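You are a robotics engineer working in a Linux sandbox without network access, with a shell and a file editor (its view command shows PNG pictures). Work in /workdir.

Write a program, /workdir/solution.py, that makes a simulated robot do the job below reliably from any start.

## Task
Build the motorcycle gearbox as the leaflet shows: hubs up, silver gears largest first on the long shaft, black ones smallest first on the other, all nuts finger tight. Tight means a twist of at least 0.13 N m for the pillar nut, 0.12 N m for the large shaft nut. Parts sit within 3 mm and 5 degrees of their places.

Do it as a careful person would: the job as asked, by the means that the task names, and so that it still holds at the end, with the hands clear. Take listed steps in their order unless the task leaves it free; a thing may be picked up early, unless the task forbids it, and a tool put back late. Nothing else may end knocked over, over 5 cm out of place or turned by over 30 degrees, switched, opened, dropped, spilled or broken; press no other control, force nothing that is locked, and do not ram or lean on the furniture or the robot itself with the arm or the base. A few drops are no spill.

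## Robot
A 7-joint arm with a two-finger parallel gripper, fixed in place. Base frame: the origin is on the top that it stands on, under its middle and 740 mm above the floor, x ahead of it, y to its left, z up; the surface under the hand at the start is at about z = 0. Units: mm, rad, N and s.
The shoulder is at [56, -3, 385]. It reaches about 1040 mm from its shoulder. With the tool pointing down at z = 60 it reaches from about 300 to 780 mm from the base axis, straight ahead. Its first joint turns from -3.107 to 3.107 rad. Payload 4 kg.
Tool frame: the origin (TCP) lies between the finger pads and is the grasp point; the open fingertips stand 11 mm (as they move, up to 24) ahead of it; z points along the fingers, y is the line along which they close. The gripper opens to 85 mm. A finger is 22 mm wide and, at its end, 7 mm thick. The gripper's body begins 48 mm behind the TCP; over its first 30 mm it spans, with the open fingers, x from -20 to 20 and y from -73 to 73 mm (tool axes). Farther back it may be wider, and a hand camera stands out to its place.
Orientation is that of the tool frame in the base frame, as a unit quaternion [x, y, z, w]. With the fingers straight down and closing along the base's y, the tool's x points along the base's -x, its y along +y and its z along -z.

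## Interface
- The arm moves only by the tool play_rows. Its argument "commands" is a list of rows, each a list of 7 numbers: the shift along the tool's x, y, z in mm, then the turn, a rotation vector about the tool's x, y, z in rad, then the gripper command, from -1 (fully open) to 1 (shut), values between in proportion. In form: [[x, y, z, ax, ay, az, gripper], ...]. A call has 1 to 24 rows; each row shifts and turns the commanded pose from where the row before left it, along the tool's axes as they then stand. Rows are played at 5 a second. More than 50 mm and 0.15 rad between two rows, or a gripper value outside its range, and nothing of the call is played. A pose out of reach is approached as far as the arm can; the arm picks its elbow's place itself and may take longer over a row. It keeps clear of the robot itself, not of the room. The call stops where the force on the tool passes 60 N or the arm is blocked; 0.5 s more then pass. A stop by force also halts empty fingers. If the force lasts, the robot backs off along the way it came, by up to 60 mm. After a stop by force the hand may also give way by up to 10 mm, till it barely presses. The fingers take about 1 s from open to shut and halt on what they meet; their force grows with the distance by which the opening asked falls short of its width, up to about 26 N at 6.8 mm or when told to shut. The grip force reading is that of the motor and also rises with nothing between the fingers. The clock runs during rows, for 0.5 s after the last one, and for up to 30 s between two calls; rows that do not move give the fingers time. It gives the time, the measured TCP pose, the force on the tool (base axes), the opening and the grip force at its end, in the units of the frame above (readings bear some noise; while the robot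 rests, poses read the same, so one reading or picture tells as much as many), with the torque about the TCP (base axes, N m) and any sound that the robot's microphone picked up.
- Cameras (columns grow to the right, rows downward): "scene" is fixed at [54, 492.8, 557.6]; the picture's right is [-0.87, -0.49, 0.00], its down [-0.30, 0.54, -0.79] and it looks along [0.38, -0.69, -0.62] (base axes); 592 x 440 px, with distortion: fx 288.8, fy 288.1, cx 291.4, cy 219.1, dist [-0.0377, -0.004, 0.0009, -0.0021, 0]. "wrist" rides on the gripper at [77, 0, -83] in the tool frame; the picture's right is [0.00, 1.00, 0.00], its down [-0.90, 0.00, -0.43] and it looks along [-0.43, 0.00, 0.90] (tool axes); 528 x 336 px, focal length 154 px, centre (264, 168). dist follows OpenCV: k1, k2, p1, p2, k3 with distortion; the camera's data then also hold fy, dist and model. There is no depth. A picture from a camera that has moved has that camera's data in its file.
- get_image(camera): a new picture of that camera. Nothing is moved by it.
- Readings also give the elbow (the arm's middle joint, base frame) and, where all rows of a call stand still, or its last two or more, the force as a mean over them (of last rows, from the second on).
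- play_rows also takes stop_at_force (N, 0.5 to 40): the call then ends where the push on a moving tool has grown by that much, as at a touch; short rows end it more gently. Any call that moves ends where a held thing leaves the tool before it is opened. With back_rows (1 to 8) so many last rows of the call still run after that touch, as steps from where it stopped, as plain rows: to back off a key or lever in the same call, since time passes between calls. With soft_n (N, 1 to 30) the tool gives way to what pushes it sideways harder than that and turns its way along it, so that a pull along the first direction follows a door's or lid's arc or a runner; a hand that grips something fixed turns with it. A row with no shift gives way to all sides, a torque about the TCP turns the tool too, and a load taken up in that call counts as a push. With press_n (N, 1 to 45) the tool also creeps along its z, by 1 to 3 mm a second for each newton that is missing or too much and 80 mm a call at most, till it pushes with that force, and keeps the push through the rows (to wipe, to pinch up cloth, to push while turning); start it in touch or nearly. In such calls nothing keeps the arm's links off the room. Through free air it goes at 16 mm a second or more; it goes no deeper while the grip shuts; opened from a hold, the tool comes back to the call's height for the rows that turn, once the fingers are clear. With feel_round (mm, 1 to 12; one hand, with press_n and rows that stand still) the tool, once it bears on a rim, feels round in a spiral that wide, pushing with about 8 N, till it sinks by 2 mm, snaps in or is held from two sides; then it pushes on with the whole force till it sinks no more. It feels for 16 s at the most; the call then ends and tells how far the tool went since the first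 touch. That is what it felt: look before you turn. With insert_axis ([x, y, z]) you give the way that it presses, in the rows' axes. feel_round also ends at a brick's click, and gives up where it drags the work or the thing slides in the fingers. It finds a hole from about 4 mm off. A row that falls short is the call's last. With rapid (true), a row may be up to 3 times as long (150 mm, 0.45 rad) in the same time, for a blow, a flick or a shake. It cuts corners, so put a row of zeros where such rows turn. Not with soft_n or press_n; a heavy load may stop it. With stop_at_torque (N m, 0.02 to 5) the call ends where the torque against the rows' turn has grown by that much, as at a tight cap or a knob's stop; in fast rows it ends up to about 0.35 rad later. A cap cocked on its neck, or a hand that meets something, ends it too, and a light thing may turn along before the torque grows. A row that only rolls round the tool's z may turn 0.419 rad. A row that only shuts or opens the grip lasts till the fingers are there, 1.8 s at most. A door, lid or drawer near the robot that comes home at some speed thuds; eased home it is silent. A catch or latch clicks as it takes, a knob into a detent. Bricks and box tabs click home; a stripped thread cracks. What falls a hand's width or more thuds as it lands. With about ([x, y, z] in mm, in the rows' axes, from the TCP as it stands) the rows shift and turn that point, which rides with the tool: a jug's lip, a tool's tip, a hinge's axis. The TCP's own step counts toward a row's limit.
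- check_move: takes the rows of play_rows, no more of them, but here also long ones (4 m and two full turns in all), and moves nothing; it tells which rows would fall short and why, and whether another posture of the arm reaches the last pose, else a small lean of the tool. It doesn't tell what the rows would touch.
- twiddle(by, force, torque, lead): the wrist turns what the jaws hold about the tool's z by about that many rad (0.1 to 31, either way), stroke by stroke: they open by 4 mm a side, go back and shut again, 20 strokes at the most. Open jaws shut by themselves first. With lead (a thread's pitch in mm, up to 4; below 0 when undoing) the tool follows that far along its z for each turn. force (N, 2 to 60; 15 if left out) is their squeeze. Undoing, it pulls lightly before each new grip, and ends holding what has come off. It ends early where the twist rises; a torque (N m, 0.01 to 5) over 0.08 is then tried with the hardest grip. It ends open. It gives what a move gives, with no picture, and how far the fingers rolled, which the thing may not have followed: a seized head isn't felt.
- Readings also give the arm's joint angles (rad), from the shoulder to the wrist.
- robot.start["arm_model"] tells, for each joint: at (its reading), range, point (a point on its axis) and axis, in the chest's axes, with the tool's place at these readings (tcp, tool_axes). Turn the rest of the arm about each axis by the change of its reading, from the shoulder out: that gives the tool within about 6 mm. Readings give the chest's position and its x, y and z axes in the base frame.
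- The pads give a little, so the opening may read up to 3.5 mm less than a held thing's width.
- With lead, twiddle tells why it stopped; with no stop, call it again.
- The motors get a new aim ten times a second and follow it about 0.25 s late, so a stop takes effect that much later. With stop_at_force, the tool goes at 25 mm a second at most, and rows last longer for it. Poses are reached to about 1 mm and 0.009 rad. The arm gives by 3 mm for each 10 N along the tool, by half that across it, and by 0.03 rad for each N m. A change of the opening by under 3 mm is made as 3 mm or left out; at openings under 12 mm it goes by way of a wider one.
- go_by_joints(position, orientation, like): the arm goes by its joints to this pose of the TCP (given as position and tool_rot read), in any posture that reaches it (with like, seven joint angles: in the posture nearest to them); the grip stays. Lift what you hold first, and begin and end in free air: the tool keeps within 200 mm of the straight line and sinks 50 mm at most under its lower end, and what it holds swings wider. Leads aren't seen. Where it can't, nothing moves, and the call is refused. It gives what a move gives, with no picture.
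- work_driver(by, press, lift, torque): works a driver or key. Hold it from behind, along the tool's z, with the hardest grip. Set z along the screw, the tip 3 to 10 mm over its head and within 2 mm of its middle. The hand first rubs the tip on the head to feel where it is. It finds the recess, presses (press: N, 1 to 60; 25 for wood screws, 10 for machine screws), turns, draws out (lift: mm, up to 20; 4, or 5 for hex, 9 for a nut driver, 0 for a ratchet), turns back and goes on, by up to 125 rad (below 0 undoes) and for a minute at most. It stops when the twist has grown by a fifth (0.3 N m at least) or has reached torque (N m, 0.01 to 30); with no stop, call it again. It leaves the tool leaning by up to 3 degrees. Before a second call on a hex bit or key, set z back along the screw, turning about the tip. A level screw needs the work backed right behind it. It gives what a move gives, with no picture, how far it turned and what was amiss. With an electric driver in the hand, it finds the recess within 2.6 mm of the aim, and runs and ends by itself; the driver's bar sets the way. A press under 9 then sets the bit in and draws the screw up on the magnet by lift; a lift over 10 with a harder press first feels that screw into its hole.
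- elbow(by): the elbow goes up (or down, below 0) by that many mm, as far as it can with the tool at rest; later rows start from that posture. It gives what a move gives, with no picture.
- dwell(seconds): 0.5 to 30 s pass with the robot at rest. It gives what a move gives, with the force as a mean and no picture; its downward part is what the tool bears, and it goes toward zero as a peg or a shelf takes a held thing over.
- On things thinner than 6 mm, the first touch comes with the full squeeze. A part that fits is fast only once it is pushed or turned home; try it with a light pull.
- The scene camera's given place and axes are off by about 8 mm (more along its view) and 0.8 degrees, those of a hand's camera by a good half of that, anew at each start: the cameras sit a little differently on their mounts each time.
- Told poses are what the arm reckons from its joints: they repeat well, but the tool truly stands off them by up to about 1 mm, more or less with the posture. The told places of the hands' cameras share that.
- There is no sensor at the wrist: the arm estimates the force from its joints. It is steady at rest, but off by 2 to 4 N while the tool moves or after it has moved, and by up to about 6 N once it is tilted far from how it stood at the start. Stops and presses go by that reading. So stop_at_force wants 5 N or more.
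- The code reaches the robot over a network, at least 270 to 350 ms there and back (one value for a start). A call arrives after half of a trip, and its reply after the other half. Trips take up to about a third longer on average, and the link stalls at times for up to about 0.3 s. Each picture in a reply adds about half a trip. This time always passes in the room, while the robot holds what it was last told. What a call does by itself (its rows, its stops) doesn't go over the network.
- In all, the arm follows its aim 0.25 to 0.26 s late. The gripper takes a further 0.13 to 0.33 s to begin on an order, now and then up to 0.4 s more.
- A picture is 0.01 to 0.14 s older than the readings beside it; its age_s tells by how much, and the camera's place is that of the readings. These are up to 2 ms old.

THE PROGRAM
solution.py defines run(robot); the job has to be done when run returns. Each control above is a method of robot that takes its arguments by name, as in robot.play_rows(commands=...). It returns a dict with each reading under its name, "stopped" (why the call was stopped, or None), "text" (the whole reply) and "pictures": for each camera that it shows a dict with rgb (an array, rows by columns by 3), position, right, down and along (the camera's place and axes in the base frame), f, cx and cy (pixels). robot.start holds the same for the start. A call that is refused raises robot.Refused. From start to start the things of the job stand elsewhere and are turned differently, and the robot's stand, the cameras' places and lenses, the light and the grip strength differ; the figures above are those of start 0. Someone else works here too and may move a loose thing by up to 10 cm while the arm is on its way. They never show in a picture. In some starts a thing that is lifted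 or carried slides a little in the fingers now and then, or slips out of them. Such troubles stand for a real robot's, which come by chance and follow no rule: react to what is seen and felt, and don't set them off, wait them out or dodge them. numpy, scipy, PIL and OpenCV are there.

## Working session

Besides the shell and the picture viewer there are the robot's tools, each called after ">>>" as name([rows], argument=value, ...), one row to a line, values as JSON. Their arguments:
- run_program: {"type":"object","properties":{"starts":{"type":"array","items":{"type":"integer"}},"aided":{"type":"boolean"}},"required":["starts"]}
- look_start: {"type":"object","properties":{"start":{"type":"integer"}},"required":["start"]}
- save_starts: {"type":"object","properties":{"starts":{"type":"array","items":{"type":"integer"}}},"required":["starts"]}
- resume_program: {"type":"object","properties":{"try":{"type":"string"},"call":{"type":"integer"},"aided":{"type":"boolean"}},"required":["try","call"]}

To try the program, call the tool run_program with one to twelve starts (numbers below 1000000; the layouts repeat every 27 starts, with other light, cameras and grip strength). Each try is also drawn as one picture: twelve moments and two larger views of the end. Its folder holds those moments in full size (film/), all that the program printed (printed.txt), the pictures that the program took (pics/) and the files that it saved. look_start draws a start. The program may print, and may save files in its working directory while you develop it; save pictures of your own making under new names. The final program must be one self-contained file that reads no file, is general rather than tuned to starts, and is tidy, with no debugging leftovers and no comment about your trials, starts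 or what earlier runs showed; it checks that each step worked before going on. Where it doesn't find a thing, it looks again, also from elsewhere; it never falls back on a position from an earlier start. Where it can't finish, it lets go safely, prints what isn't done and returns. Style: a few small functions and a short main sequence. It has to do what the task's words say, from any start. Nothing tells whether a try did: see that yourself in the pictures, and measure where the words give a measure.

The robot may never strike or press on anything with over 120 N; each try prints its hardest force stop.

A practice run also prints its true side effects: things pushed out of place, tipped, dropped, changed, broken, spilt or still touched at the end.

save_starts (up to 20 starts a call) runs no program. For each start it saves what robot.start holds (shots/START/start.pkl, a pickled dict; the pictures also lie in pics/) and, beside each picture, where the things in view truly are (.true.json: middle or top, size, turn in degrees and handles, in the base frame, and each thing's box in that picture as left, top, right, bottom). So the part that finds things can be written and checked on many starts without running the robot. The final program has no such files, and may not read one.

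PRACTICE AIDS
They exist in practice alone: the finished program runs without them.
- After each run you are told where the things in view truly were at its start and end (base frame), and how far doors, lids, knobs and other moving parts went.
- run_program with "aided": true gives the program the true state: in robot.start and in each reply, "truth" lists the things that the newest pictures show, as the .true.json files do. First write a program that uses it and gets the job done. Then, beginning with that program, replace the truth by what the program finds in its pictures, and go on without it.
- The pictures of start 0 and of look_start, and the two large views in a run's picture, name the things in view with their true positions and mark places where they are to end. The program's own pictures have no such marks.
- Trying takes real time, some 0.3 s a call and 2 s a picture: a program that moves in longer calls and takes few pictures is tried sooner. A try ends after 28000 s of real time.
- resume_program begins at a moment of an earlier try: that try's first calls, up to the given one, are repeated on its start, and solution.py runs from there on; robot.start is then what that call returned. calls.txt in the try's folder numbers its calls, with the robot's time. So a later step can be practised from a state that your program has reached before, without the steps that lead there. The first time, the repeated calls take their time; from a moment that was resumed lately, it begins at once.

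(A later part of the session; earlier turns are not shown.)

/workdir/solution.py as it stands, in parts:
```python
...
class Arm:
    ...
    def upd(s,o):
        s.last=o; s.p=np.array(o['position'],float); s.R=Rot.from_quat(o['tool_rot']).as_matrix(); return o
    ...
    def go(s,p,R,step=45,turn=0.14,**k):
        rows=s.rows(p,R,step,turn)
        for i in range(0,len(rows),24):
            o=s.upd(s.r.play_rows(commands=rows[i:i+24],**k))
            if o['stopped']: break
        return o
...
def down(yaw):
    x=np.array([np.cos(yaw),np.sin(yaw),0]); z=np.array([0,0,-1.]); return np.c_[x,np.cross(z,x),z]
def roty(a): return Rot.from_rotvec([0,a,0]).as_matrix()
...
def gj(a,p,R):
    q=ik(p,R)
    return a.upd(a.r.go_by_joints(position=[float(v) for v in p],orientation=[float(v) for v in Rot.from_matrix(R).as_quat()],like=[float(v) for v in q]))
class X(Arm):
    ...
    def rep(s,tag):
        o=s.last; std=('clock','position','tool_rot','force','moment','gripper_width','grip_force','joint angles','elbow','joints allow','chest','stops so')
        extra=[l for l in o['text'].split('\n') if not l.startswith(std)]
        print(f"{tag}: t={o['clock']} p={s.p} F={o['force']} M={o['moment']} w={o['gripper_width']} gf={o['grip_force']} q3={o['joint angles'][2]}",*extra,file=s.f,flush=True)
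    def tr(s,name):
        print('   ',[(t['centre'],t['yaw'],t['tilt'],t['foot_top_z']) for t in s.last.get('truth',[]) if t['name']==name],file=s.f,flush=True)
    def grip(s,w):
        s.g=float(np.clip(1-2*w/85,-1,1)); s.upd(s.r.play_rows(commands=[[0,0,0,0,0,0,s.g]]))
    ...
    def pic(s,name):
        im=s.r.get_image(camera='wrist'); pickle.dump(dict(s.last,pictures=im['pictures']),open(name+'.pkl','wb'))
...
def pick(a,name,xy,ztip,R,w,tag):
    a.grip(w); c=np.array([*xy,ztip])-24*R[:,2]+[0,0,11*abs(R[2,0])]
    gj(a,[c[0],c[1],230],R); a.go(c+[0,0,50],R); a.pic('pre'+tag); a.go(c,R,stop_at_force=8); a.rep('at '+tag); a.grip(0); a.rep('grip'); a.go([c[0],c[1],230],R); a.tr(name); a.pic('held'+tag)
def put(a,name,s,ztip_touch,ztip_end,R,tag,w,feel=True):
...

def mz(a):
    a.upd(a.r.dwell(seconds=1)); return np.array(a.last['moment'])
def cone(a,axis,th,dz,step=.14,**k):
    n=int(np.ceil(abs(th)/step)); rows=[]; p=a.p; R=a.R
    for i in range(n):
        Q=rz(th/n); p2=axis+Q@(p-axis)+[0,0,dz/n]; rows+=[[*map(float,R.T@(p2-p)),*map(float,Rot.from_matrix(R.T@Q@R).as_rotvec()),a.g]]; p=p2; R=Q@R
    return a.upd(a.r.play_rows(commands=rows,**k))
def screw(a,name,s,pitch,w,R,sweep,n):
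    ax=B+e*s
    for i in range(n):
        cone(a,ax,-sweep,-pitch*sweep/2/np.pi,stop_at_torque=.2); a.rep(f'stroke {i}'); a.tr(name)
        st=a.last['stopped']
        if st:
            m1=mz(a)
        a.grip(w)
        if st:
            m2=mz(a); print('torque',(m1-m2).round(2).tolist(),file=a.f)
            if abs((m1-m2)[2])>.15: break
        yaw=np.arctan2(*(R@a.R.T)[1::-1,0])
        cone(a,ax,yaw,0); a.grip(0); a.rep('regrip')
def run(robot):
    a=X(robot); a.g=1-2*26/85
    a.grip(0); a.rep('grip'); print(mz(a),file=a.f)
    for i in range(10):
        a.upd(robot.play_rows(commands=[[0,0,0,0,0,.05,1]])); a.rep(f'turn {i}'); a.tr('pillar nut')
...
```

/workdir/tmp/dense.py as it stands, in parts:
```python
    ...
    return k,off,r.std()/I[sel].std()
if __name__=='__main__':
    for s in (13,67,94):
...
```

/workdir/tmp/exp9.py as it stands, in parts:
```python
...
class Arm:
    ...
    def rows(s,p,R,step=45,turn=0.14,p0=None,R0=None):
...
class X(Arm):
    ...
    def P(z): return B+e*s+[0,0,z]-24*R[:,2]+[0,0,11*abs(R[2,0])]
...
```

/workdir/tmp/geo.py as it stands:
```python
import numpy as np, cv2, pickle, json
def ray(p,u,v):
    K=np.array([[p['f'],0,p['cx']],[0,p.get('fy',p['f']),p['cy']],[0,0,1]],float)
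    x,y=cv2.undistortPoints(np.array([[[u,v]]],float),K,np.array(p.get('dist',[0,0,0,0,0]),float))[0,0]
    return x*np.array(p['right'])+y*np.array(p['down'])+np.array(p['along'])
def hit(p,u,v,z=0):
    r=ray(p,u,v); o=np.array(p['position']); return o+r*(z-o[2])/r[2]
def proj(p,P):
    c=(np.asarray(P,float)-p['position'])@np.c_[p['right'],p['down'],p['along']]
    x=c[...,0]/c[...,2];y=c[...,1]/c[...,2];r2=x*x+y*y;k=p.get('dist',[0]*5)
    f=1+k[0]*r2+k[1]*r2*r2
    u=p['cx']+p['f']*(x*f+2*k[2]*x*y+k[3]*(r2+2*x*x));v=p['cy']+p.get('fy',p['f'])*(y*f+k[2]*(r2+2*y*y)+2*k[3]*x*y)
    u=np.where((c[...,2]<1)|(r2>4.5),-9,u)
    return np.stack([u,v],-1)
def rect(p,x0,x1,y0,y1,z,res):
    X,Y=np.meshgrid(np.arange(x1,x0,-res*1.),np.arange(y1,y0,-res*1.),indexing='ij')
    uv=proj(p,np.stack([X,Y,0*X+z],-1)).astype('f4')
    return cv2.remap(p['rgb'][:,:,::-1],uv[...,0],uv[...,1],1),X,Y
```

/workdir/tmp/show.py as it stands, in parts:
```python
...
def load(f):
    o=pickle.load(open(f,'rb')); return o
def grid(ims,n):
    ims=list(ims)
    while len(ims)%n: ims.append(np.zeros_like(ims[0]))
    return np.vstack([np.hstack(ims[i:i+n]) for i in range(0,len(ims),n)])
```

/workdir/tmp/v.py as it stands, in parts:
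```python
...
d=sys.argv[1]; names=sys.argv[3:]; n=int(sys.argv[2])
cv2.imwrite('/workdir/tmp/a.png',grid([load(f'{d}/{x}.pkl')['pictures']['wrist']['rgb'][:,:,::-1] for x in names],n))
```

```bash
cd /workdir; cat > tmp/short.py <<'E'
import sys,re
t=open(sys.argv[1]).read()
t=re.sub(r'; the commanded pose[^\n]*','',t); t=re.sub(r' mean force: \[[^\]]*\]','',t); t=t.replace('the force on the tool changed by as much as was asked','FORCE').replace('\n    [(',' [(').replace(', ',',').replace('.0,',',').replace('.0]',']').replace('   ',' ').replace('  ',' ')
t=t.replace('([401,320,6],-84,0,[0,11]),','').replace('([438,-85,113],15,0,[108,119])','N1')
print(t)
E
python tmp/short.py runs/011_start67/log.txt | cut -c1-260 | awk 'NR<42 || (NR>68 && NR<100) || NR>122'
```

```text
grip: t=373.1 p=[438.6 -84.8 135. ] F=[1.5,1.2,-2.7] M=[-0.38,0.05,0.15] w=16.8 gf=39.6 q3=0.803
[-0.3 0. 0. ]
turn 0: t=375.9 p=[438.6 -84.8 135. ] F=[1.8,0.8,-2.3] M=[-0.21,0.13,0.14] w=16.8 gf=40.0 q3=0.813 [([438,-85,113],33,0,[108,119])]
turn 1: t=376.9 p=[438.6 -84.8 135. ] F=[0.8,1,-0.8] M=[-0.21,0.27,0.22] w=16.8 gf=39.6 q3=0.826 [([438,-85,113],30,0,[108,119])]
turn 2: t=377.9 p=[438.6 -84.8 135. ] F=[1.1,0.6,-1.3] M=[-0.3,0.12,0.28] w=16.8 gf=39.3 q3=0.836 [([438,-85,113],27,0,[108,119])]
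turn 3: t=378.9 p=[438.6 -84.9 135. ] F=[2.2,-0.5,-1.7] M=[-0.29,0.21,0.25] w=16.8 gf=39.6 q3=0.848 [([438,-85,113],25,0,[108,119])]
turn 4: t=379.9 p=[438.7 -84.8 135. ] F=[2.7,-1.2,-2] M=[0.03,0.34,0.29] w=17.1 gf=39.7 q3=0.86 [([438,-85,113],22,0,[108,119])]
turn 5: t=380.9 p=[438.6 -84.8 135. ] F=[2,-0.7,-2.3] M=[0.24,0.19,0.23] w=17.1 gf=39.6 q3=0.871 [([438,-85,113],20,0,[108,119])]
turn 6: t=381.9 p=[438.6 -84.8 135. ] F=[2.4,-0.5,-1.9] M=[0.03,0.36,0.36] w=17.1 gf=39.6 q3=0.88 [([438,-85,113],18,0,[108,119])]
turn 7: t=382.9 p=[438.7 -84.8 134.9] F=[3.3,-0.9,-2.5] M=[0,0.45,0.48] w=17.1 gf=39.7 q3=0.894 [([438,-85,113],16,0,[108,119])]
turn 8: t=384.0 p=[438.7 -84.8 134.9] F=[2.4,-0.4,-1.3] M=[-0.1,0.46,0.47] w=17.7 gf=39.9 q3=0.904 [N1]
turn 9: t=385.0 p=[438.8 -84.9 134.9] F=[2.9,-0.1,-2] M=[-0.1,0.4,0.53] w=18.0 gf=40.0 q3=0.916 [N1]
open: t=386.4 p=[438.8 -84.9 134.9] F=[2.5,0.3,-1.8] M=[-0.01,0.38,0.01] w=28.1 gf=0.0 q3=0.918
at n2: t=402.5 p=[406. 323.8 29.4] F=[1.6,1.6,1.3] M=[-0.24,0.18,0.13] w=36.0 gf=0.1 q3=-0.005
grip: t=404.1 p=[406. 323.7 29.7] F=[1.4,2.3,1.1] M=[-0.31,0.18,0.11] w=19.7 gf=39.8 q3=-0.009 [([401,321,206],-85,1,[200,211]),N1]
over n2: t=410.6 p=[343.9 19.5 154.8] F=[2.4,0.1,-2.1] M=[-0.15,0.15,-0.15] w=19.7 gf=40.0 q3=0.01 [([340,15,131],-75,0,[125,136]),N1]
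down: t=412.0 p=[344.4 19.3 151.4] F=[0.2,1,-2.5] M=[-0.5,-0.09,-0.18] w=19.7 gf=39.6 q3=0.012 stopped in row 1: FORCE [([340,15,127],-75,0,[122,133]),N1]
stroke 0: t=413.8 p=[345.4 19.2 151.8] F=[0.7,-1.3,-2.1] M=[0.06,0.16,0.1] w=19.7 gf=39.5 q3=0.028 stopped in row 3: the torque grew by the amount asked [([341,15,128],-86,1,[122,133]),N1]
torque [-0.01,0,0]
regrip: t=421.6 p=[344.2 20.2 151.6] F=[0.3,0.2,-3] M=[-0.12,-0.02,0.1] w=0.0 gf=30.0 q3=0.007
stroke 1: t=425.4 p=[342.6 7.5 151.6] F=[3.1,0.5,0] M=[-0.02,0.36,0] w=0.0 gf=29.8 q3=0.209 [([339,14,121],-96,0,[115,126]),N1]
regrip: t=432.7 p=[345.3 20.9 151.9] F=[2.2,1,-1.3] M=[-0.22,0.3,-0.07] w=0.0 gf=32.4 q3=-0.017
stroke 2: t=438.1 p=[343.6 5. 152.1] F=[1.1,1.2,-1.3] M=[-0.09,0,-0.04] w=0.0 gf=32.6 q3=0.218 [([339,14,121],-96,0,[115,126]),N1]
regrip: t=445.1 p=[346.5 22.3 153. ] F=[4.2,1.4,-2.4] M=[-0.39,0.56,-0.09] w=0.0 gf=31.8 q3=-0.016
stroke 3: t=449.3 p=[343.1 4.8 153.2] F=[2.2,2.1,0.4] M=[-0.36,0.33,0.17] w=0.0 gf=32.2 q3=0.229 [([339,14,121],-96,0,[115,126]),N1]
regrip: t=456.7 p=[346.6 20.9 153.2] F=[2.7,-2.2,-2.8] M=[0.1,0.52,-0.16] w=0.0 gf=31.9 q3=-0.005
stroke 4: t=459.5 p=[348.2 15.6 153.3] F=[2.7,0.6,-0.1] M=[-0.2,0.3,-0.12] w=0.0 gf=31.8 q3=0.065 stopped in row 6: the torque grew by the amount asked [([339,14,121],-96,0,[115,126]),N1]
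torque [0,0.01,0]
regrip: t=468.4 p=[346.1 20.7 153.5] F=[3.1,0,-1.6] M=[-0.16,0.52,-0.05] w=0.0 gf=32.0 q3=-0.014
stroke 5: t=472.2 p=[343. 5.5 153. ] F=[2.3,0.3,-1.1] M=[0.02,0.29,0.1] w=0.0 gf=31.9 q3=0.199 [([339,14,121],-96,0,[115,126]),N1]
regrip: t=479.2 p=[345.4 21.8 153. ] F=[1.5,1.1,-2.8] M=[-0.21,0.3,0.01] w=0.0 gf=32.2 q3=-0.03
stroke 6: t=483.4 p=[344.3 5.2 153.5] F=[1.4,0.8,-2] M=[-0.1,0.22,0.08] w=0.0 gf=32.9 q3=0.213 [([339,14,121],-96,0,[115,126]),N1]
regrip: t=490.4 p=[346. 23.9 152.4] F=[1.7,-0.9,-3.3] M=[-0.05,0.3,-0.08] w=0.0 gf=32.9 q3=-0.026
stroke 7: t=493.1 p=[349.5 18.8 151.9] F=[2.3,0.4,-2.5] M=[-0.19,0.31,0.1] w=0.0 gf=31.9 q3=0.04 stopped in row 6: the torque grew by the amount asked [([339,14,121],-96,0,[115,126]),N1]
torque [0.04,0,-0.01]
regrip: t=501.9 p=[345.8 23. 152.5] F=[2.4,0.2,-2.8] M=[-0.1,0.3,-0.12] w=0.0 gf=32.0 q3=-0.028
stroke 8: t=505.7 p=[350.2 14.1 151.7] F=[-0.4,2.8,0] M=[-0.43,-0.12,0.07] w=0.0 gf=32.1 q3=0.093 stopped in row 8: the torque grew by the amount asked [([339,14,121],-96,0,[115,126]),N1]
torque [0.02,0.01,0]
regrip: t=515.1 p=[345.2 22.2 151.6] F=[2.3,0.5,-1.6] M=[-0.03,0.33,-0.04] w=0.0 gf=31.9 q3=-0.028
stroke 9: t=519.4 p=[344.7 5.4 151.7] F=[1.6,2.1,0.4] M=[-0.31,0.14,0.04] w=0.0 gf=32.4 q3=0.194 [([339,14,121],-96,0,[115,126]),N1]
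regrip: t=526.4 p=[345.2 23.4 150.1] F=[2,-0.1,-1] M=[-0.07,0.18,-0.01] w=0.0 gf=31.4 q3=-0.035
regrip: t=651.2 p=[403.6 -50.2 160.1] F=[1.7,0.9,-1.4] M=[-0.07,0.28,-0.14] w=25.2 gf=40.1 q3=-0.017
stroke 2: t=652.9 p=[403.6 -50.2 160.1] F=[0.2,1.5,-0.3] M=[-0.07,-0.04,-0.03] w=25.2 gf=40.0 q3=0.068 stopped in row 3: the torque grew by the amount asked
 []
torque [0,0,-0.02]
regrip: t=660.9 p=[403.5 -50.3 160.1] F=[1.4,1.7,-1.4] M=[-0.12,0.24,-0.01] w=24.9 gf=40.0 q3=-0.019
stroke 3: t=664.7 p=[403.9 -49.9 159.7] F=[-0.4,-1.4,-0.5] M=[-0.25,0,0.19] w=24.9 gf=39.8 q3=0.557
 []
regrip: t=671.5 p=[403.7 -50.5 160.6] F=[1.8,1.4,-1.3] M=[0.18,0.34,-0.02] w=24.9 gf=39.7 q3=-0.035
stroke 4: t=675.7 p=[404. -50. 160.1] F=[1.1,-1.6,-1.2] M=[-0.23,0.26,-0.08] w=24.9 gf=39.9 q3=0.564
 []
regrip: t=682.8 p=[405.1 -50. 160.3] F=[-0.1,2.1,-2.6] M=[0.16,-0.09,-0.11] w=24.9 gf=39.7 q3=-0.044
stroke 5: t=684.2 p=[405.2 -50.3 160.3] F=[2,1.6,-3.6] M=[0.06,0.17,-0.11] w=24.9 gf=39.4 q3=0.017 stopped in row 3: the torque grew by the amount asked
 []
torque [-0.02,-0.01,0.02]
regrip: t=691.8 p=[405.3 -50. 160.3] F=[1.7,-0.5,-2.8] M=[0.14,0.13,0.03] w=22.0 gf=40.0 q3=-0.044
stroke 6: t=695.6 p=[403.7 -51.7 159.9] F=[-0.3,-1.3,1.2] M=[-0.13,0.34,0.1] w=22.0 gf=40.2 q3=0.559
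 []
regrip: t=702.6 p=[404.9 -50. 160.4] F=[3.5,-2.6,-0.3] M=[-0.11,0.37,-0.2] w=22.0 gf=39.4 q3=-0.049
stroke 7: t=704.0 p=[404.9 -50.2 160.3] F=[3.8,0.3,-3.1] M=[-0.14,0.4,0.14] w=22.0 gf=39.5 q3=0.007 stopped in row 3: the torque grew by the amount asked
 []
torque [0.01,0.01,0.03]
regrip: t=711.9 p=[405.3 -49.9 160.4] F=[4.1,2.8,-0.2] M=[-0.26,0.33,-0.07] w=22.0 gf=40.3 q3=-0.051
stroke 8: t=717.3 p=[403.7 -51.7 159.7] F=[1.6,-1.8,-1.3] M=[-0.21,0.26,-0.12] w=22.0 gf=40.2 q3=0.553
 []
regrip: t=724.1 p=[405.5 -49.7 160.2] F=[0.9,4.9,-1.9] M=[-0.31,0.12,-0.05] w=22.0 gf=39.8 q3=-0.058
stroke 9: t=729.1 p=[403.5 -51.9 159.9] F=[-1.5,3.1,0.5] M=[0.01,-0.06,-0.15] w=22.0 gf=39.7 q3=0.536
 []
regrip: t=735.9 p=[408.6 -48.7 160.4] F=[2.6,-4,0.2] M=[0.2,0.24,0.01] w=22.0 gf=40.0 q3=-0.051
stroke 10: t=739.7 p=[403. -54.9 160.1] F=[0.6,-3.5,-0.1] M=[-0.25,0.47,0.05] w=22.0 gf=39.8 q3=0.545
 []
regrip: t=747.4 p=[410.6 -48.1 160.2] F=[1.7,-3,-0.5] M=[-0.05,-0.13,-0.04] w=22.0 gf=39.4 q3=-0.056
 []
torque [0,0.01,-0.01]
regrip: t=840.7 p=[411.4 -43.2 163.1] F=[1.7,1.5,-0.2] M=[-0.29,0.08,-0.29] w=0.0 gf=32.2 q3=-0.072
stroke 19: t=841.9 p=[412.5 -44.8 163.3] F=[1.7,1.9,-0.6] M=[-0.41,0.17,0.01] w=0.0 gf=32.3 q3=-0.045 stopped in row 3: the torque grew by the amount asked
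 []
torque [-0.06,0.07,-0.03]
regrip: t=849.7 p=[412. -43.6 163.1] F=[2.1,2.1,0.7] M=[-0.36,0.12,-0.02] w=0.0 gf=32.5 q3=-0.075
stroke 20: t=853.5 p=[406.1 -60.4 163.4] F=[2.6,0.9,-0.5] M=[-0.22,0.3,-0.02] w=0.0 gf=32.3 q3=0.51
 []
regrip: t=861.1 p=[413.2 -43.8 163. ] F=[1.3,-1,-1.7] M=[0.05,0.14,-0.12] w=0.0 gf=32.8 q3=-0.077
stroke 21: t=866.2 p=[405.2 -61.5 163.2] F=[1.5,0.6,-0.6] M=[-0.1,0.09,-0.06] w=0.0 gf=32.0 q3=0.51
 []
regrip: t=873.4 p=[413.7 -42.7 163.1] F=[0.1,0.9,-2.3] M=[-0.07,-0.22,-0.02] w=0.0 gf=31.8 q3=-0.077
stroke 22: t=877.2 p=[406.4 -62. 163.2] F=[1.6,0.9,-0.3] M=[-0.02,0.15,-0.12] w=0.0 gf=32.5 q3=0.506
 []
regrip: t=884.2 p=[414. -43.4 163.4] F=[1.7,0.5,-0.7] M=[-0.23,0.12,0.04] w=0.0 gf=32.0 q3=-0.065
stroke 23: t=888.0 p=[405.7 -62. 163.1] F=[2.4,0.2,-1.1] M=[-0.03,0.25,0.06] w=0.0 gf=31.8 q3=0.492
 []
regrip: t=895.5 p=[413.2 -43. 163. ] F=[1.3,1.2,-2.8] M=[-0.09,-0.07,-0.1] w=0.0 gf=32.4 q3=-0.061
```

```bash
cd /workdir; python - <<'E'
s=open('solution.py').read()
s=s[:s.index('def mz(a)')]
s+='''
def mz(a):
    a.upd(a.r.dwell(seconds=1)); return np.array(a.last['moment'])
def tw(a,name,s,z,R,lead,w):
    a.grip(w); gj(a,B+e*s+[0,0,z]-24*R[:,2],R); a.rep('at')
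    for i in range(5):
        a.upd(a.r.twiddle(by=30,force=15,torque=.3,lead=lead)); a.rep('twiddle'); a.tr(name); a.pic(f'tw{s}_{i}')
        if a.last['stopped']: break
    a.grip(0)
    for i in range(4):
        a.upd(a.r.play_rows(commands=[[0,0,0,0,0,.08,1]])); a.rep(f'turn {i}'); a.tr(name); print((mz(a)@a.R[:,2]).round(2),file=a.f)
    a.grip(w); print((mz(a)@a.R[:,2]).round(2),file=a.f); a.go([a.p[0],a.p[1],230],a.R)
def run(robot):
    a=X(robot); a.g=1-2*26/85
    a.go([a.p[0],a.p[1],230],a.R)
    R=down(np.radians(10))
    pick(a,'pillar nut',(401,320),3,down(.7),36,'n2'); put(a,'pillar nut',-70,125,110,R,'n2',0,True)
    tw(a,'pillar nut',-70,120,R@roty(-.19),1.25,30)
    R=down(np.radians(-45))
    pick(a,'front sprocket',(718,-120),9,down(-.2),44,'sp'); put(a,'front sprocket',21,150,112,R,'sp',40)
    pick(a,'large shaft nut',(494,-231),3,down(-.5),42,'n3'); put(a,'large shaft nut',21,143,125,down(0.3),'n3',0,False)
    tw(a,'large shaft nut',21,138,down(0)@roty(-.19),1.5,36)
    a.pic('end')
'''
open('solution.py','w').write(s)
E
python - <<'E'
import pickle,numpy as np,json,glob
np.set_printoptions(precision=1,suppress=True,linewidth=200)
for s in (0,1,5,16,22):
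    o=pickle.load(open(f'/workdir/shots/{s}/start.pkl','rb')); print(o['position'],o['chest position'],{k:v for k,v in o['pictures']['wrist'].items() if k in('f','cx','cy','fy','dist')})
print(o['arm_model']); print(o.keys())
print(set(tuple(sorted(pickle.load(open(f'/workdir/shots/{s}/start.pkl','rb'))['pictures']['wrist'].keys())) for s in range(30)))
print([pickle.load(open(f'/workdir/shots/{s}/start.pkl','rb'))['pictures']['wrist']['f'] for s in range(30)])
E
```

```text
[282.1, -363.6, 384.0] [-0.1, -0.0, 384.8] {'f': 153.6, 'cx': 264.0, 'cy': 168.0}
[506.4, 247.6, 309.5] [-0.0, -0.1, 384.8] {'f': 153.6, 'cx': 264.0, 'cy': 168.0}
[186.9, 420.4, 330.3] [0.1, -0.1, 384.8] {'f': 153.6, 'cx': 264.0, 'cy': 168.0}
[291.6, -403.3, 382.5] [0.0, -0.1, 384.9] {'f': 153.6, 'cx': 264.0, 'cy': 168.0}
[309.4, -382.8, 315.0] [0.2, -0.1, 384.8] {'f': 153.6, 'cx': 264.0, 'cy': 168.0}
{'at': [-0.96639, 0.43197, 0.04346, 1.60797, -0.02007, 1.10218, -2.12511], 'range': [[-3.05433, 3.05433], [-2.19911, 2.19911], [-3.05433, 3.05433], [0.03491, 2.53073], [-3.05433, 3.05433], [-2.04204, 2.04204], [-3.05433, 3.05433]], 'point': [[60.0, 0.0, -128.3], [55.6, -3.1, 0.0], [100.4, -79.1, 191.1], [155.8, -148.2, 382.0], [259.3, -302.8, 287.8], [309.3, -383.0, 239.9], [309.3, -382.9, 72.4]], 'axis': [[0.0, 0.0, 1.0], [0.8229, 0.5682, 0.0], [-0.2379, 0.3445, -0.9082], [0.8446, 0.5352, -0.0182], [-0.4705, 0.758, 0.4518], [0.8495, 0.5276, -0.0003], [0.0003, 0.0, 1.0]], 'slides': [False, False, False, False, False, False, False], 'tcp': [309.3, -382.9, -69.6], 'tool_axes': [[-1.0, -0.0015, 0.0003], [-0.0015, 1.0, 0.0], [-0.0003, 0.0, -1.0]]}
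dict_keys(['stopped', 'text', 'clock', 'position', 'tool_rot', 'force', 'moment', 'gripper_width', 'grip_force', 'joint angles', 'elbow', 'chest position', 'chest axes', 'pictures', 'arm_model'])
{('age_s', 'along', 'cx', 'cy', 'down', 'f', 'position', 'rgb', 'right')}
[153.6, 153.6, 153.6, 153.6, 153.6, 153.6, 153.6, 153.6, 153.6, 153.6, 153.6, 153.6, 153.6, 153.6, 153.6, 153.6, 153.6, 153.6, 153.6, 153.6, 153.6, 153.6, 153.6, 153.6, 153.6, 153.6, 153.6, 153.6, 153.6, 153.6]
```

>>> resume_program(try="010_start67", call=96, aided=true)

```text
start 67: the program ran to its end; ended at 573 s after 75 calls; force stops 0; side effects: none; picture: runs/012_start67/film.png
truly, at the start (base frame, mm): largest silver gear middle [519.0, 8.0, 9.0], turned -163.0 degrees; smallest black gear middle [436.0, 72.0, 9.0], turned -43.0 degrees; large silver gear middle [407.0, -217.0, 9.0], turned 116.0 degrees; small black gear middle [374.0, 157.0, 9.0], turned -81.0 degrees; small silver gear middle [830.0, -156.0, 9.0], turned 11.0 degrees; large black gear middle [151.0, -88.0, 9.0], turned 21.0 degrees; smallest silver gear middle [537.0, -145.0, 9.0], turned -78.0 degrees; largest black gear middle [137.0, 267.0, 9.0], turned -98.0 degrees; pillar sleeve middle [159.0, 112.0, 38.0], turned -58.0 degrees; red shaft bearing middle [787.0, -284.0, 5.0], turned 1.0 degrees; pillar sleeve middle [301.0, 349.0, 38.0], turned 30.0 degrees; red shaft bearing middle [604.0, -300.0, 5.0], turned -159.0 degrees; bearing bridge middle [253.0, 234.0, 6.0], turned 42.0 degrees; front sprocket middle [718.0, -120.0, 8.0], turned -79.0 degrees; pillar nut middle [401.0, 320.0, 6.0], turned -84.0 degrees; pillar nut middle [604.0, -201.0, 6.0], turned 71.0 degrees
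truly, at the end (base frame, mm): largest silver gear middle [519.0, 8.0, 9.0], turned -163.0 degrees; smallest black gear middle [436.0, 72.0, 9.0], turned -43.0 degrees; large silver gear middle [407.0, -217.0, 9.0], turned 116.0 degrees; small black gear middle [374.0, 157.0, 9.0], turned -81.0 degrees; small silver gear middle [830.0, -156.0, 9.0], turned 11.0 degrees; large black gear middle [151.0, -88.0, 9.0], turned 21.0 degrees; smallest silver gear middle [537.0, -145.0, 9.0], turned -78.0 degrees; largest black gear middle [137.0, 267.0, 9.0], turned -98.0 degrees; pillar sleeve middle [438.0, -85.0, 58.0], turned -139.0 degrees; red shaft bearing middle [374.0, -20.0, 104.0], turned -22.0 degrees; pillar sleeve middle [339.0, 15.0, 58.0], turned -60.0 degrees; bearing bridge middle [389.0, -35.0, 102.0], turned -45.0 degrees; front sprocket middle [404.0, -51.0, 117.0], turned -116.0 degrees; pillar nut middle [339.0, 14.0, 120.0], turned -76.0 degrees; pillar nut middle [438.0, -85.0, 113.0], turned 35.0 degrees; large shaft nut middle [404.0, -50.0, 137.0], turned -55.0 degrees
```

```bash
cd /workdir; python tmp/short.py runs/012_start67/log.txt | sed 's/,([438,-85,113],35,0,[108,119])//; s/,(\[438,-85,113\],35,0,\[108,119\])//' | cut -c1-330
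```

```text
at n2: t=386.3 p=[400.7 320.1 26.8] F=[3.9,1.2,1.6] M=[-0.2,0.45,-0.07] w=36.0 gf=0.1 q3=0.0
grip: t=388.1 p=[400.8 320.2 27.1] F=[3.8,1.1,2.1] M=[-0.22,0.42,-0.07] w=19.7 gf=39.2 q3=0.0 [([401,319,209],-85,0,[204,215])]
over n2: t=394.5 p=[340. 14.6 153.2] F=[1.3,1.7,-0.8] M=[-0.28,0.01,0.08] w=19.7 gf=40.0 q3=0.014 [([340,14,132],-115,0,[126,137])]
down: t=396.1 p=[339.6 14.2 142.3] F=[-0.2,0.1,1.6] M=[-0.06,0,0.03] w=19.7 gf=40.3 q3=0.01 stopped in row 1: FORCE [([339,14,121],-115,0,[115,126])]
feel: t=401.9 p=[339.7 14.1 142.1] F=[0,0.8,0.6] M=[0.11,-0.12,0.09] w=19.7 gf=39.6 q3=-0.005 the tool went since the first touch: [0.1,-0.2,-0.2] stopped in row 2: it sank and bears again,or is held from two sides [([339,14,121],-116,0,[115,126])]
at: t=405.7 p=[344. 15.1 143.6] F=[0.6,1.7,-1.7] M=[-0.21,0.01,0.11] w=30.4 gf=0.1 q3=0.003
twiddle: t=438.0 p=[347.2 16.4 149.6] F=[1,2.2,-1.1] M=[-0.39,0.09,0.06] w=0.0 gf=31.9 q3=0.216 fingers rolled: 4.852 strokes: 3 stopped: the grip shut on nothing [([339,14,120],-76,0,[114,125])]
turn 0: t=440.4 p=[347.7 17.2 150. ] F=[-0.8,2.2,-0.4] M=[-0.4,-0.17,0.17] w=0.0 gf=32.4 q3=0.241 [([339,14,120],-76,0,[114,125])]
-0.08
turn 1: t=443.3 p=[347.3 16.9 150. ] F=[2.8,1.1,-1.2] M=[-0.16,0.36,-0.09] w=0.0 gf=31.8 q3=0.264 [([339,14,120],-76,0,[114,125])]
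0.08
turn 2: t=446.1 p=[347.7 17.3 149.9] F=[4.2,0.9,-0.3] M=[-0.14,0.52,-0.06] w=0.0 gf=32.3 q3=0.283 [([339,14,120],-76,0,[114,125])]
0.05
turn 3: t=448.9 p=[347.9 16.9 149.8] F=[3,1.8,-1.4] M=[-0.24,0.43,0] w=0.0 gf=31.8 q3=0.307 [([339,14,120],-76,0,[114,125])]
0.02
-0.04
at sp: t=466.2 p=[ 718. -120.3 32.8] F=[0.5,-0.2,0.6] M=[-0.09,-0.12,-0.01] w=44.1 gf=0.0 q3=0.024
grip: t=468.0 p=[ 718.1 -120.3 33.2] F=[0.5,-0.1,0.6] M=[-0.08,-0.14,-0.01] w=25.5 gf=40.0 q3=0.024 [([716,-120,205],-79,0,[197,213])]
over sp: t=475.8 p=[404.3 -49.7 176.7] F=[2.4,2.3,-3.3] M=[-0.38,0.48,-0.07] w=25.5 gf=39.6 q3=-0.003 [([404,-50,151],-112,0,[143,160])]
down: t=478.4 p=[404.3 -50.3 141.8] F=[0,0.7,0.3] M=[0.01,0.07,-0.04] w=25.5 gf=39.8 q3=-0.007 stopped in row 1: FORCE [([404,-50,117],-112,0,[109,125])]
feel: t=495.9 p=[403.9 -50.3 140.6] F=[-1.9,3.7,7.1] M=[-0.32,0.12,-0.02] w=25.2 gf=39.7 q3=0.003 the tool went since the first touch: [-0.3,0,-1] [([404,-51,117],-116,0,[109,125])]
open: t=498.6 p=[403.9 -50.4 140.6] F=[1.4,2.3,-1.1] M=[-0.31,0.17,-0.03] w=40.9 gf=0.1 q3=0.003 [([404,-51,117],-116,0,[109,125])] [([404,-51,117],-116,0,[109,125])]
at n3: t=509.1 p=[ 493.9 -230.9 27.4] F=[0.9,1.6,-0.1] M=[-0.29,0.2,-0.05] w=40.3 gf=0.1 q3=-0.003
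grip: t=511.1 p=[ 493.7 -230.8 27.4] F=[1.1,1.4,0] M=[-0.17,0.19,0.03] w=22.0 gf=39.6 q3=-0.003 [([495,-232,209],-179,0,[203,214])]
over n3: t=517.0 p=[404. -50.7 171. ] F=[0.3,1,-2.9] M=[-0.25,0.03,-0.03] w=22.0 gf=39.7 q3=0.002 [([405,-51,149],-133,0,[143,155])]
down: t=518.6 p=[403.3 -50.3 160.4] F=[-2.3,1.8,-2.1] M=[-0.35,-0.03,-0.11] w=22.0 gf=39.8 q3=0.002 stopped in row 1: FORCE [([404,-50,138],-133,0,[133,144])]
at: t=522.4 p=[408.9 -49.8 161.5] F=[1.8,-0.5,-1.3] M=[-0.05,0.17,0.02] w=36.0 gf=0.0 q3=0.005
twiddle: t=555.2 p=[410. -49.4 167.4] F=[3.5,1.8,-1.1] M=[-0.18,0.58,0.07] w=0.0 gf=32.1 q3=0.37 fingers rolled: 4.224 strokes: 3 stopped: the grip shut on nothing
 []
turn 0: t=557.6 p=[410.2 -49.1 167.5] F=[4.2,0.9,-1.8] M=[-0.11,0.58,-0.04] w=0.0 gf=31.9 q3=0.393
 []
0.06
turn 1: t=560.4 p=[410.1 -48.5 167.5] F=[1.3,0,-1.2] M=[-0.18,0.19,-0.04] w=0.0 gf=32.3 q3=0.415
 []
0.07
turn 2: t=563.2 p=[410.1 -49.3 167.6] F=[0.4,-1.1,-2] M=[0.06,-0.01,-0.06] w=0.0 gf=32.1 q3=0.438
 []
0.07
turn 3: t=566.1 p=[409.9 -49.4 167.8] F=[2,-0.6,-3] M=[0.04,0.41,0.1] w=0.0 gf=32.1 q3=0.463
 []
-0.1
-0.1
```

```bash
cd /workdir; cat > tmp/lay.py <<'E'
import sys; sys.path.insert(0,'tmp')
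from geo import *; from show import grid
import glob
def truth(s):
    out={}
    for f in glob.glob(f'shots/{s}/pics/*.true.json'):
        d=json.load(open(f)); d=d if isinstance(d,list) else d.get('things',d)
        for x in d: out[(x['name'],tuple(x['centre']))]=x
    return list(out.values())
if __name__=='__main__':
  ims=[]
  for s in range(27):
    o=pickle.load(open(f'shots/{s}/start.pkl','rb')); p=o['pictures']['scene']
    im,X,Y=rect(p,-600,1100,-1000,1000,0,8); w,_,_=rect(o['pictures']['wrist'],-600,1100,-1000,1000,0,8)
    im=np.where(im.sum(2,keepdims=True)==0,w,im).copy()
    T=truth(s); P=np.array([t['centre'] for t in T]); az=np.degrees(np.arctan2(P[:,1],P[:,0]-60)); r=np.hypot(P[:,0]-60,P[:,1])
    d=np.hypot(*(P[:,None,:2]-P[None,:,:2]).T)-(np.array([t['size'][1] for t in T])[:,None]+np.array([t['size'][1] for t in T]))/2; d[np.diag_indices(len(P))]=999
    q=o['position']; print(s,len(T),'az',az.min().round(),az.max().round(),'r',r.min().round(),r.max().round(),'gap',np.sort(d.min(0))[::2][:3].round(),'hand az',round(np.degrees(np.arctan2(q[1],q[0]-60))),round(np.hypot(q[0]-60,q[1])),q[2])
    for c in P: cv2.circle(im,(int((1000-c[1])/8),int((1100-c[0])/8)),1,(0,255,255),-1)
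    cv2.circle(im,(125,130),3,(0,0,255),-1); cv2.circle(im,(int((1000-q[1])/8),int((1100-q[0])/8)),3,(255,0,255),1); cv2.putText(im,str(s),(2,14),0,.5,(255,255,255)); ims.append(im)
  cv2.imwrite('tmp/a.png',grid(ims,7))
E
python tmp/lay.py
```

```text
0 16 az -42.0 64.0 r 272.0 832.0 gap [22. 26. 34.] hand az -59 426 384.0
1 16 az -112.0 44.0 r 177.0 758.0 gap [36. 43. 47.] hand az 29 510 309.5
2 16 az -13.0 91.0 r 171.0 783.0 gap [31. 33. 45.] hand az 79 445 393.8
3 16 az 13.0 124.0 r 190.0 795.0 gap [37. 40. 50.] hand az 90 422 357.3
4 16 az -100.0 37.0 r 112.0 760.0 gap [30. 35. 42.] hand az -62 475 349.9
5 16 az -8.0 90.0 r 250.0 847.0 gap [43. 44. 48.] hand az 73 439 330.3
6 16 az -66.0 85.0 r 207.0 663.0 gap [39. 51. 58.] hand az 35 493 375.2
7 16 az -90.0 32.0 r 178.0 623.0 gap [31. 37. 43.] hand az 1 399 406.6
8 16 az -94.0 45.0 r 202.0 749.0 gap [38. 43. 47.] hand az 29 418 327.5
9 16 az -26.0 99.0 r 171.0 680.0 gap [13. 26. 42.] hand az 53 458 356.2
10 16 az -62.0 87.0 r 250.0 661.0 gap [36. 36. 38.] hand az -11 513 303.8
11 16 az -44.0 56.0 r 182.0 871.0 gap [41. 46. 53.] hand az -13 485 340.2
12 16 az 16.0 112.0 r 153.0 823.0 gap [32. 33. 36.] hand az 66 516 317.0
13 16 az -44.0 74.0 r 127.0 786.0 gap [57. 59. 63.] hand az 10 485 329.8
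14 16 az 10.0 111.0 r 236.0 872.0 gap [19. 33. 37.] hand az 39 482 384.2
15 16 az -108.0 32.0 r 192.0 708.0 gap [27. 38. 41.] hand az -46 479 386.2
16 16 az -72.0 -3.0 r 234.0 964.0 gap [31. 47. 48.] hand az -60 465 382.5
17 16 az -40.0 89.0 r 150.0 776.0 gap [22. 31. 37.] hand az -9 400 408.1
18 16 az -57.0 43.0 r 196.0 928.0 gap [27. 30. 33.] hand az 18 458 379.8
19 16 az -97.0 37.0 r 231.0 660.0 gap [-0. 32. 38.] hand az 15 388 398.2
20 16 az -40.0 92.0 r 154.0 771.0 gap [ 1. 56. 66.] hand az 7 415 335.8
21 16 az -15.0 117.0 r 170.0 621.0 gap [15. 34. 52.] hand az 7 506 322.7
22 16 az -87.0 42.0 r 207.0 659.0 gap [14. 33. 45.] hand az -57 457 315.0
23 16 az -32.0 37.0 r 240.0 813.0 gap [30. 35. 38.] hand az 35 493 332.7
24 16 az -69.0 76.0 r 145.0 619.0 gap [26. 32. 34.] hand az 32 492 373.3
25 16 az -8.0 121.0 r 153.0 631.0 gap [40. 44. 47.] hand az 24 390 372.1
26 16 az -35.0 78.0 r 185.0 850.0 gap [47. 52. 58.] hand az -24 405 394.5
```

View /workdir/tmp/a.png

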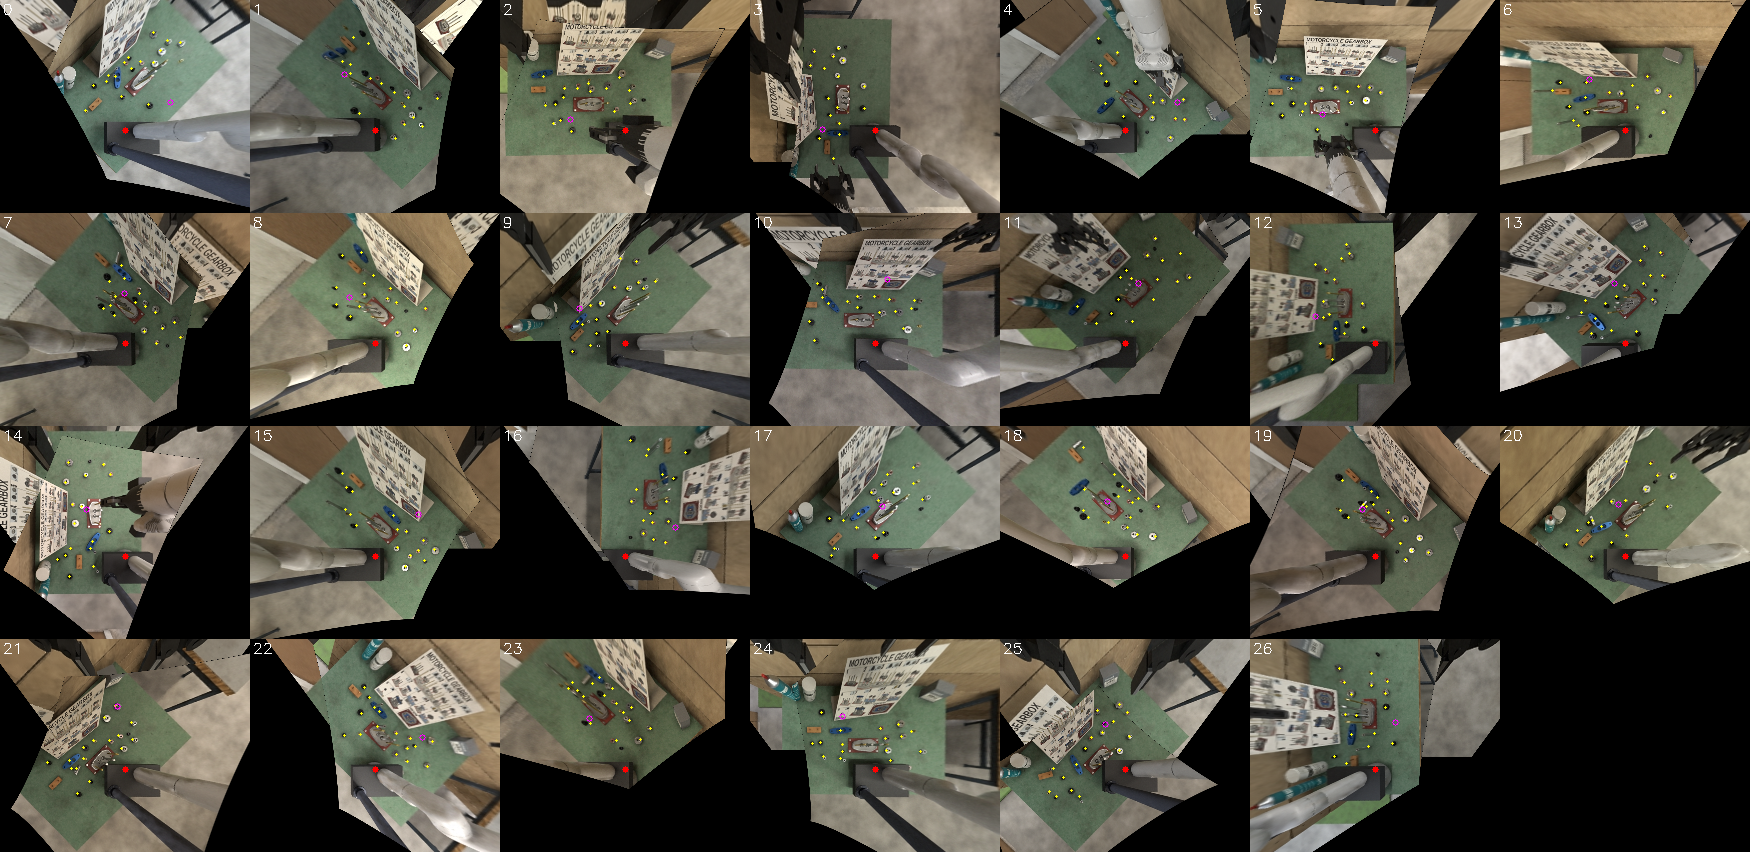

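```bash
mkdir -p /workdir/src; cd /workdir; cat > src/a_arm.py <<'E'
import cv2
import numpy as np
from scipy import ndimage
from scipy.optimize import least_squares
from scipy.spatial.transform import Rotation

UP = np.array([0., 0., 1.])


class Trouble(Exception):
    """Something that keeps the job from going on."""


# ---------------------------------------------------------------- the arm

SHOULDER = np.array([60., 0., 385.])
UPPER_ARM, FOREARM, HAND = 420.8, 314.4, 309.6
SPAN = (248., 728.)         # usable distances from shoulder to wrist
TIP = 24.                   # nearly shut fingertips stand this far ahead of the TCP
CAMERA = np.array([77., 0., -83.])


def turn(axes, *angles):
    """Rotation matrices from intrinsic Euler angles, which may be arrays."""
    angles = np.stack(np.broadcast_arrays(*angles), -1)
    matrices = Rotation.from_euler(axes, angles.reshape(-1, len(axes))).as_matrix()
    return matrices.reshape(angles.shape[:-1] + (3, 3))


def tool_axes(heading, lean):
    """The tool pointing down with its camera toward `heading`, and leaning that way by `lean`."""
    return turn('ZXY', heading, np.pi, lean)


def azimuth(point):
    return np.arctan2(point[..., 1] - SHOULDER[1], point[..., 0] - SHOULDER[0])


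def posture(p, R):
    """Elbow-up joint angles for tool poses, and the reach to spare (mm, below 0: none)."""
    wrist = p - HAND * R[..., 2] - SHOULDER
    span = np.linalg.norm(wrist, axis=-1)
    bend = np.arccos((np.clip(span, *SPAN) ** 2 - UPPER_ARM ** 2 - FOREARM ** 2) / (2 * UPPER_ARM * FOREARM))
    swing = azimuth(wrist + SHOULDER)
    pitch = np.arccos(wrist[..., 2] / span) - np.arctan2(FOREARM * np.sin(bend), UPPER_ARM + FOREARM * np.cos(bend))
    M = turn('ZY', swing, pitch + bend).swapaxes(-1, -2) @ R * [-1, -1, 1]
    side = np.where(M[..., 0, 2] < 0, -1, 1)
    q5 = -np.arctan2(side * M[..., 1, 2], side * M[..., 0, 2])
    q6 = side * np.arccos(np.clip(M[..., 2, 2], -1, 1))
    q7 = -np.arctan2(side * M[..., 2, 1], -side * M[..., 2, 0])
    spare = np.min([span - SPAN[0], SPAN[1] - span, 100 * (1.95 - abs(q6)), 100 * (2.6 - abs(q7))], 0)
    return np.stack([swing, pitch, 0 * swing, bend, q5, q6, q7], -1), spare


def pose_at(q):
    """Tool position, tool axes and elbow for joint angles."""
    upper = turn('ZYZ', q[..., 0], q[..., 1], -q[..., 2])
    fore = upper @ turn('YZ', q[..., 3], -q[..., 4])
    R = fore @ turn('YZ', q[..., 5], np.pi - q[..., 6])
    elbow = SHOULDER + UPPER_ARM * upper[..., 2]
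    return elbow + FOREARM * fore[..., 2] + HAND * R[..., 2], R, elbow


class Arm:
    """The robot's controls in the base frame. Keeps the commanded pose (p, R), which rows start from."""

    def __init__(self, robot):
        self.robot, self.now, self.opening = robot, robot.start, 85.
        self.p, self.R = self.measured()

    def measured(self):
        return np.array(self.now['position']), Rotation.from_quat(self.now['tool_rot']).as_matrix()

    def joints(self):
        return np.array(self.now['joint angles'])

    def width(self):
        return self.now['gripper_width']

    def arrived(self, p, R):
        """Note where a call meant to end; False if it ended early."""
        done = not self.now['stopped'] and np.linalg.norm(self.measured()[0] - p) < 3
        self.p, self.R = (p, R) if done else self.measured()
        return done

    def follow(self, poses, **options):
        """Play one row to each of the poses."""
        rows, (p, R) = [], (self.p, self.R)
        for next_p, next_R in poses:
            rotation = Rotation.from_matrix(R.T @ next_R).as_rotvec()
            rows.append([*map(float, R.T @ (next_p - p)), *map(float, rotation), 1 - self.opening / 42.5])
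            p, R = next_p, next_R
        self.now = self.robot.play_rows(commands=rows, **options)
        return self.arrived(p, R)

    def line(self, goal, **options):
        """Move straight, without turning."""
        count = int(np.linalg.norm(goal - self.p) / 40) + 1
        return self.follow([(p, self.R) for p in np.linspace(self.p, goal, count + 1)[1:]], **options)

    def jaws(self, opening):
        self.opening = float(np.clip(opening, 0, 85))
        self.follow([(self.p, self.R)])

    def by_joints(self, p, R):
        try:
            self.now = self.robot.go_by_joints(position=p.tolist(), like=posture(p, R)[0].tolist(),
                                               orientation=Rotation.from_matrix(R).as_quat().tolist())
        except self.robot.Refused as refusal:
            print('refused:', refusal)
            return False
        return self.arrived(p, R)

E
cat > tmp/t1.py <<'E'
exec(open('/workdir/src/a_arm.py').read())
import pickle
np.set_printoptions(precision=2,suppress=True,linewidth=200)
for s in (0,1,5):
    o=pickle.load(open(f'/workdir/shots/{s}/start.pkl','rb')); q=np.array(o['joint angles']); p,R,e=pose_at(q); R0=Rotation.from_quat(o['tool_rot']).as_matrix()
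    print(p-o['position'],np.abs(R-R0).max(),e-o['elbow'],posture(p,R0),q)
p=np.array([[500,100,50.],[250,100,100]]); R=tool_axes(np.array([1,-.5]),np.array([.4,-.3])); q,s=posture(p,R); print(q,s,pose_at(q)[0],np.abs(pose_at(q)[1]-R).max()); print(R[0])
E
python tmp/t1.py; ls runs/012_start67/pics | head -4; cat runs/012_start67/pics/$(ls runs/012_start67/pics | grep json | head -1)
```

```text
[-2.09  0.46  0.61] 0.002003470149374546 [4.09 3.86 0.66] (array([-1.03,  0.3 , -0.  ,  1.57, -0.  ,  1.27, -2.11]), np.float64(48.53396636486713)) [-0.96  0.3   0.1   1.57 -0.03  1.27 -2.09]
[ 5.03  1.28 -2.71] 0.0018833523073095982 [ 0.73  5.71 -1.7 ] (array([0.51, 0.57, 0.  , 1.41, 0.  , 1.17, 2.64]), np.float64(-3.894381937018032)) [ 0.24  0.6  -0.45  1.41  0.27  1.19  2.43]
[ 1.5   0.54 -0.06] 0.0008670612083036405 [-5.21  2.46  0.47] (array([ 1.27,  0.38,  0.  ,  1.64, -0.  ,  1.12,  1.87]), np.float64(73.31424523437775)) [ 1.2   0.38 -0.1   1.64  0.04  1.12  1.83]
[[-0.    0.9  -0.    2.1   1.35 -0.34 -0.37]
 [ 0.2   0.69  0.    2.43 -0.65  0.32 -0.06]] [130.16  28.27] [[500. 100.  50.]
 [250. 100. 100.]] 9.43689570931383e-16
[[ 0.5   0.84  0.21]
 [ 0.78 -0.54  0.33]
 [ 0.39  0.   -0.92]]
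126_wrist.json
126_wrist.png
131_wrist.json
131_wrist.png
{"position": [363.7, -91.4, 219.3], "right": [-0.0908, 0.9958, -0.0081], "down": [0.902, 0.0857, 0.423], "along": [0.4219, 0.0312, -0.906], "f": 153.6, "cx": 264.0, "cy": 168.0, "age_s": 0.032}
```

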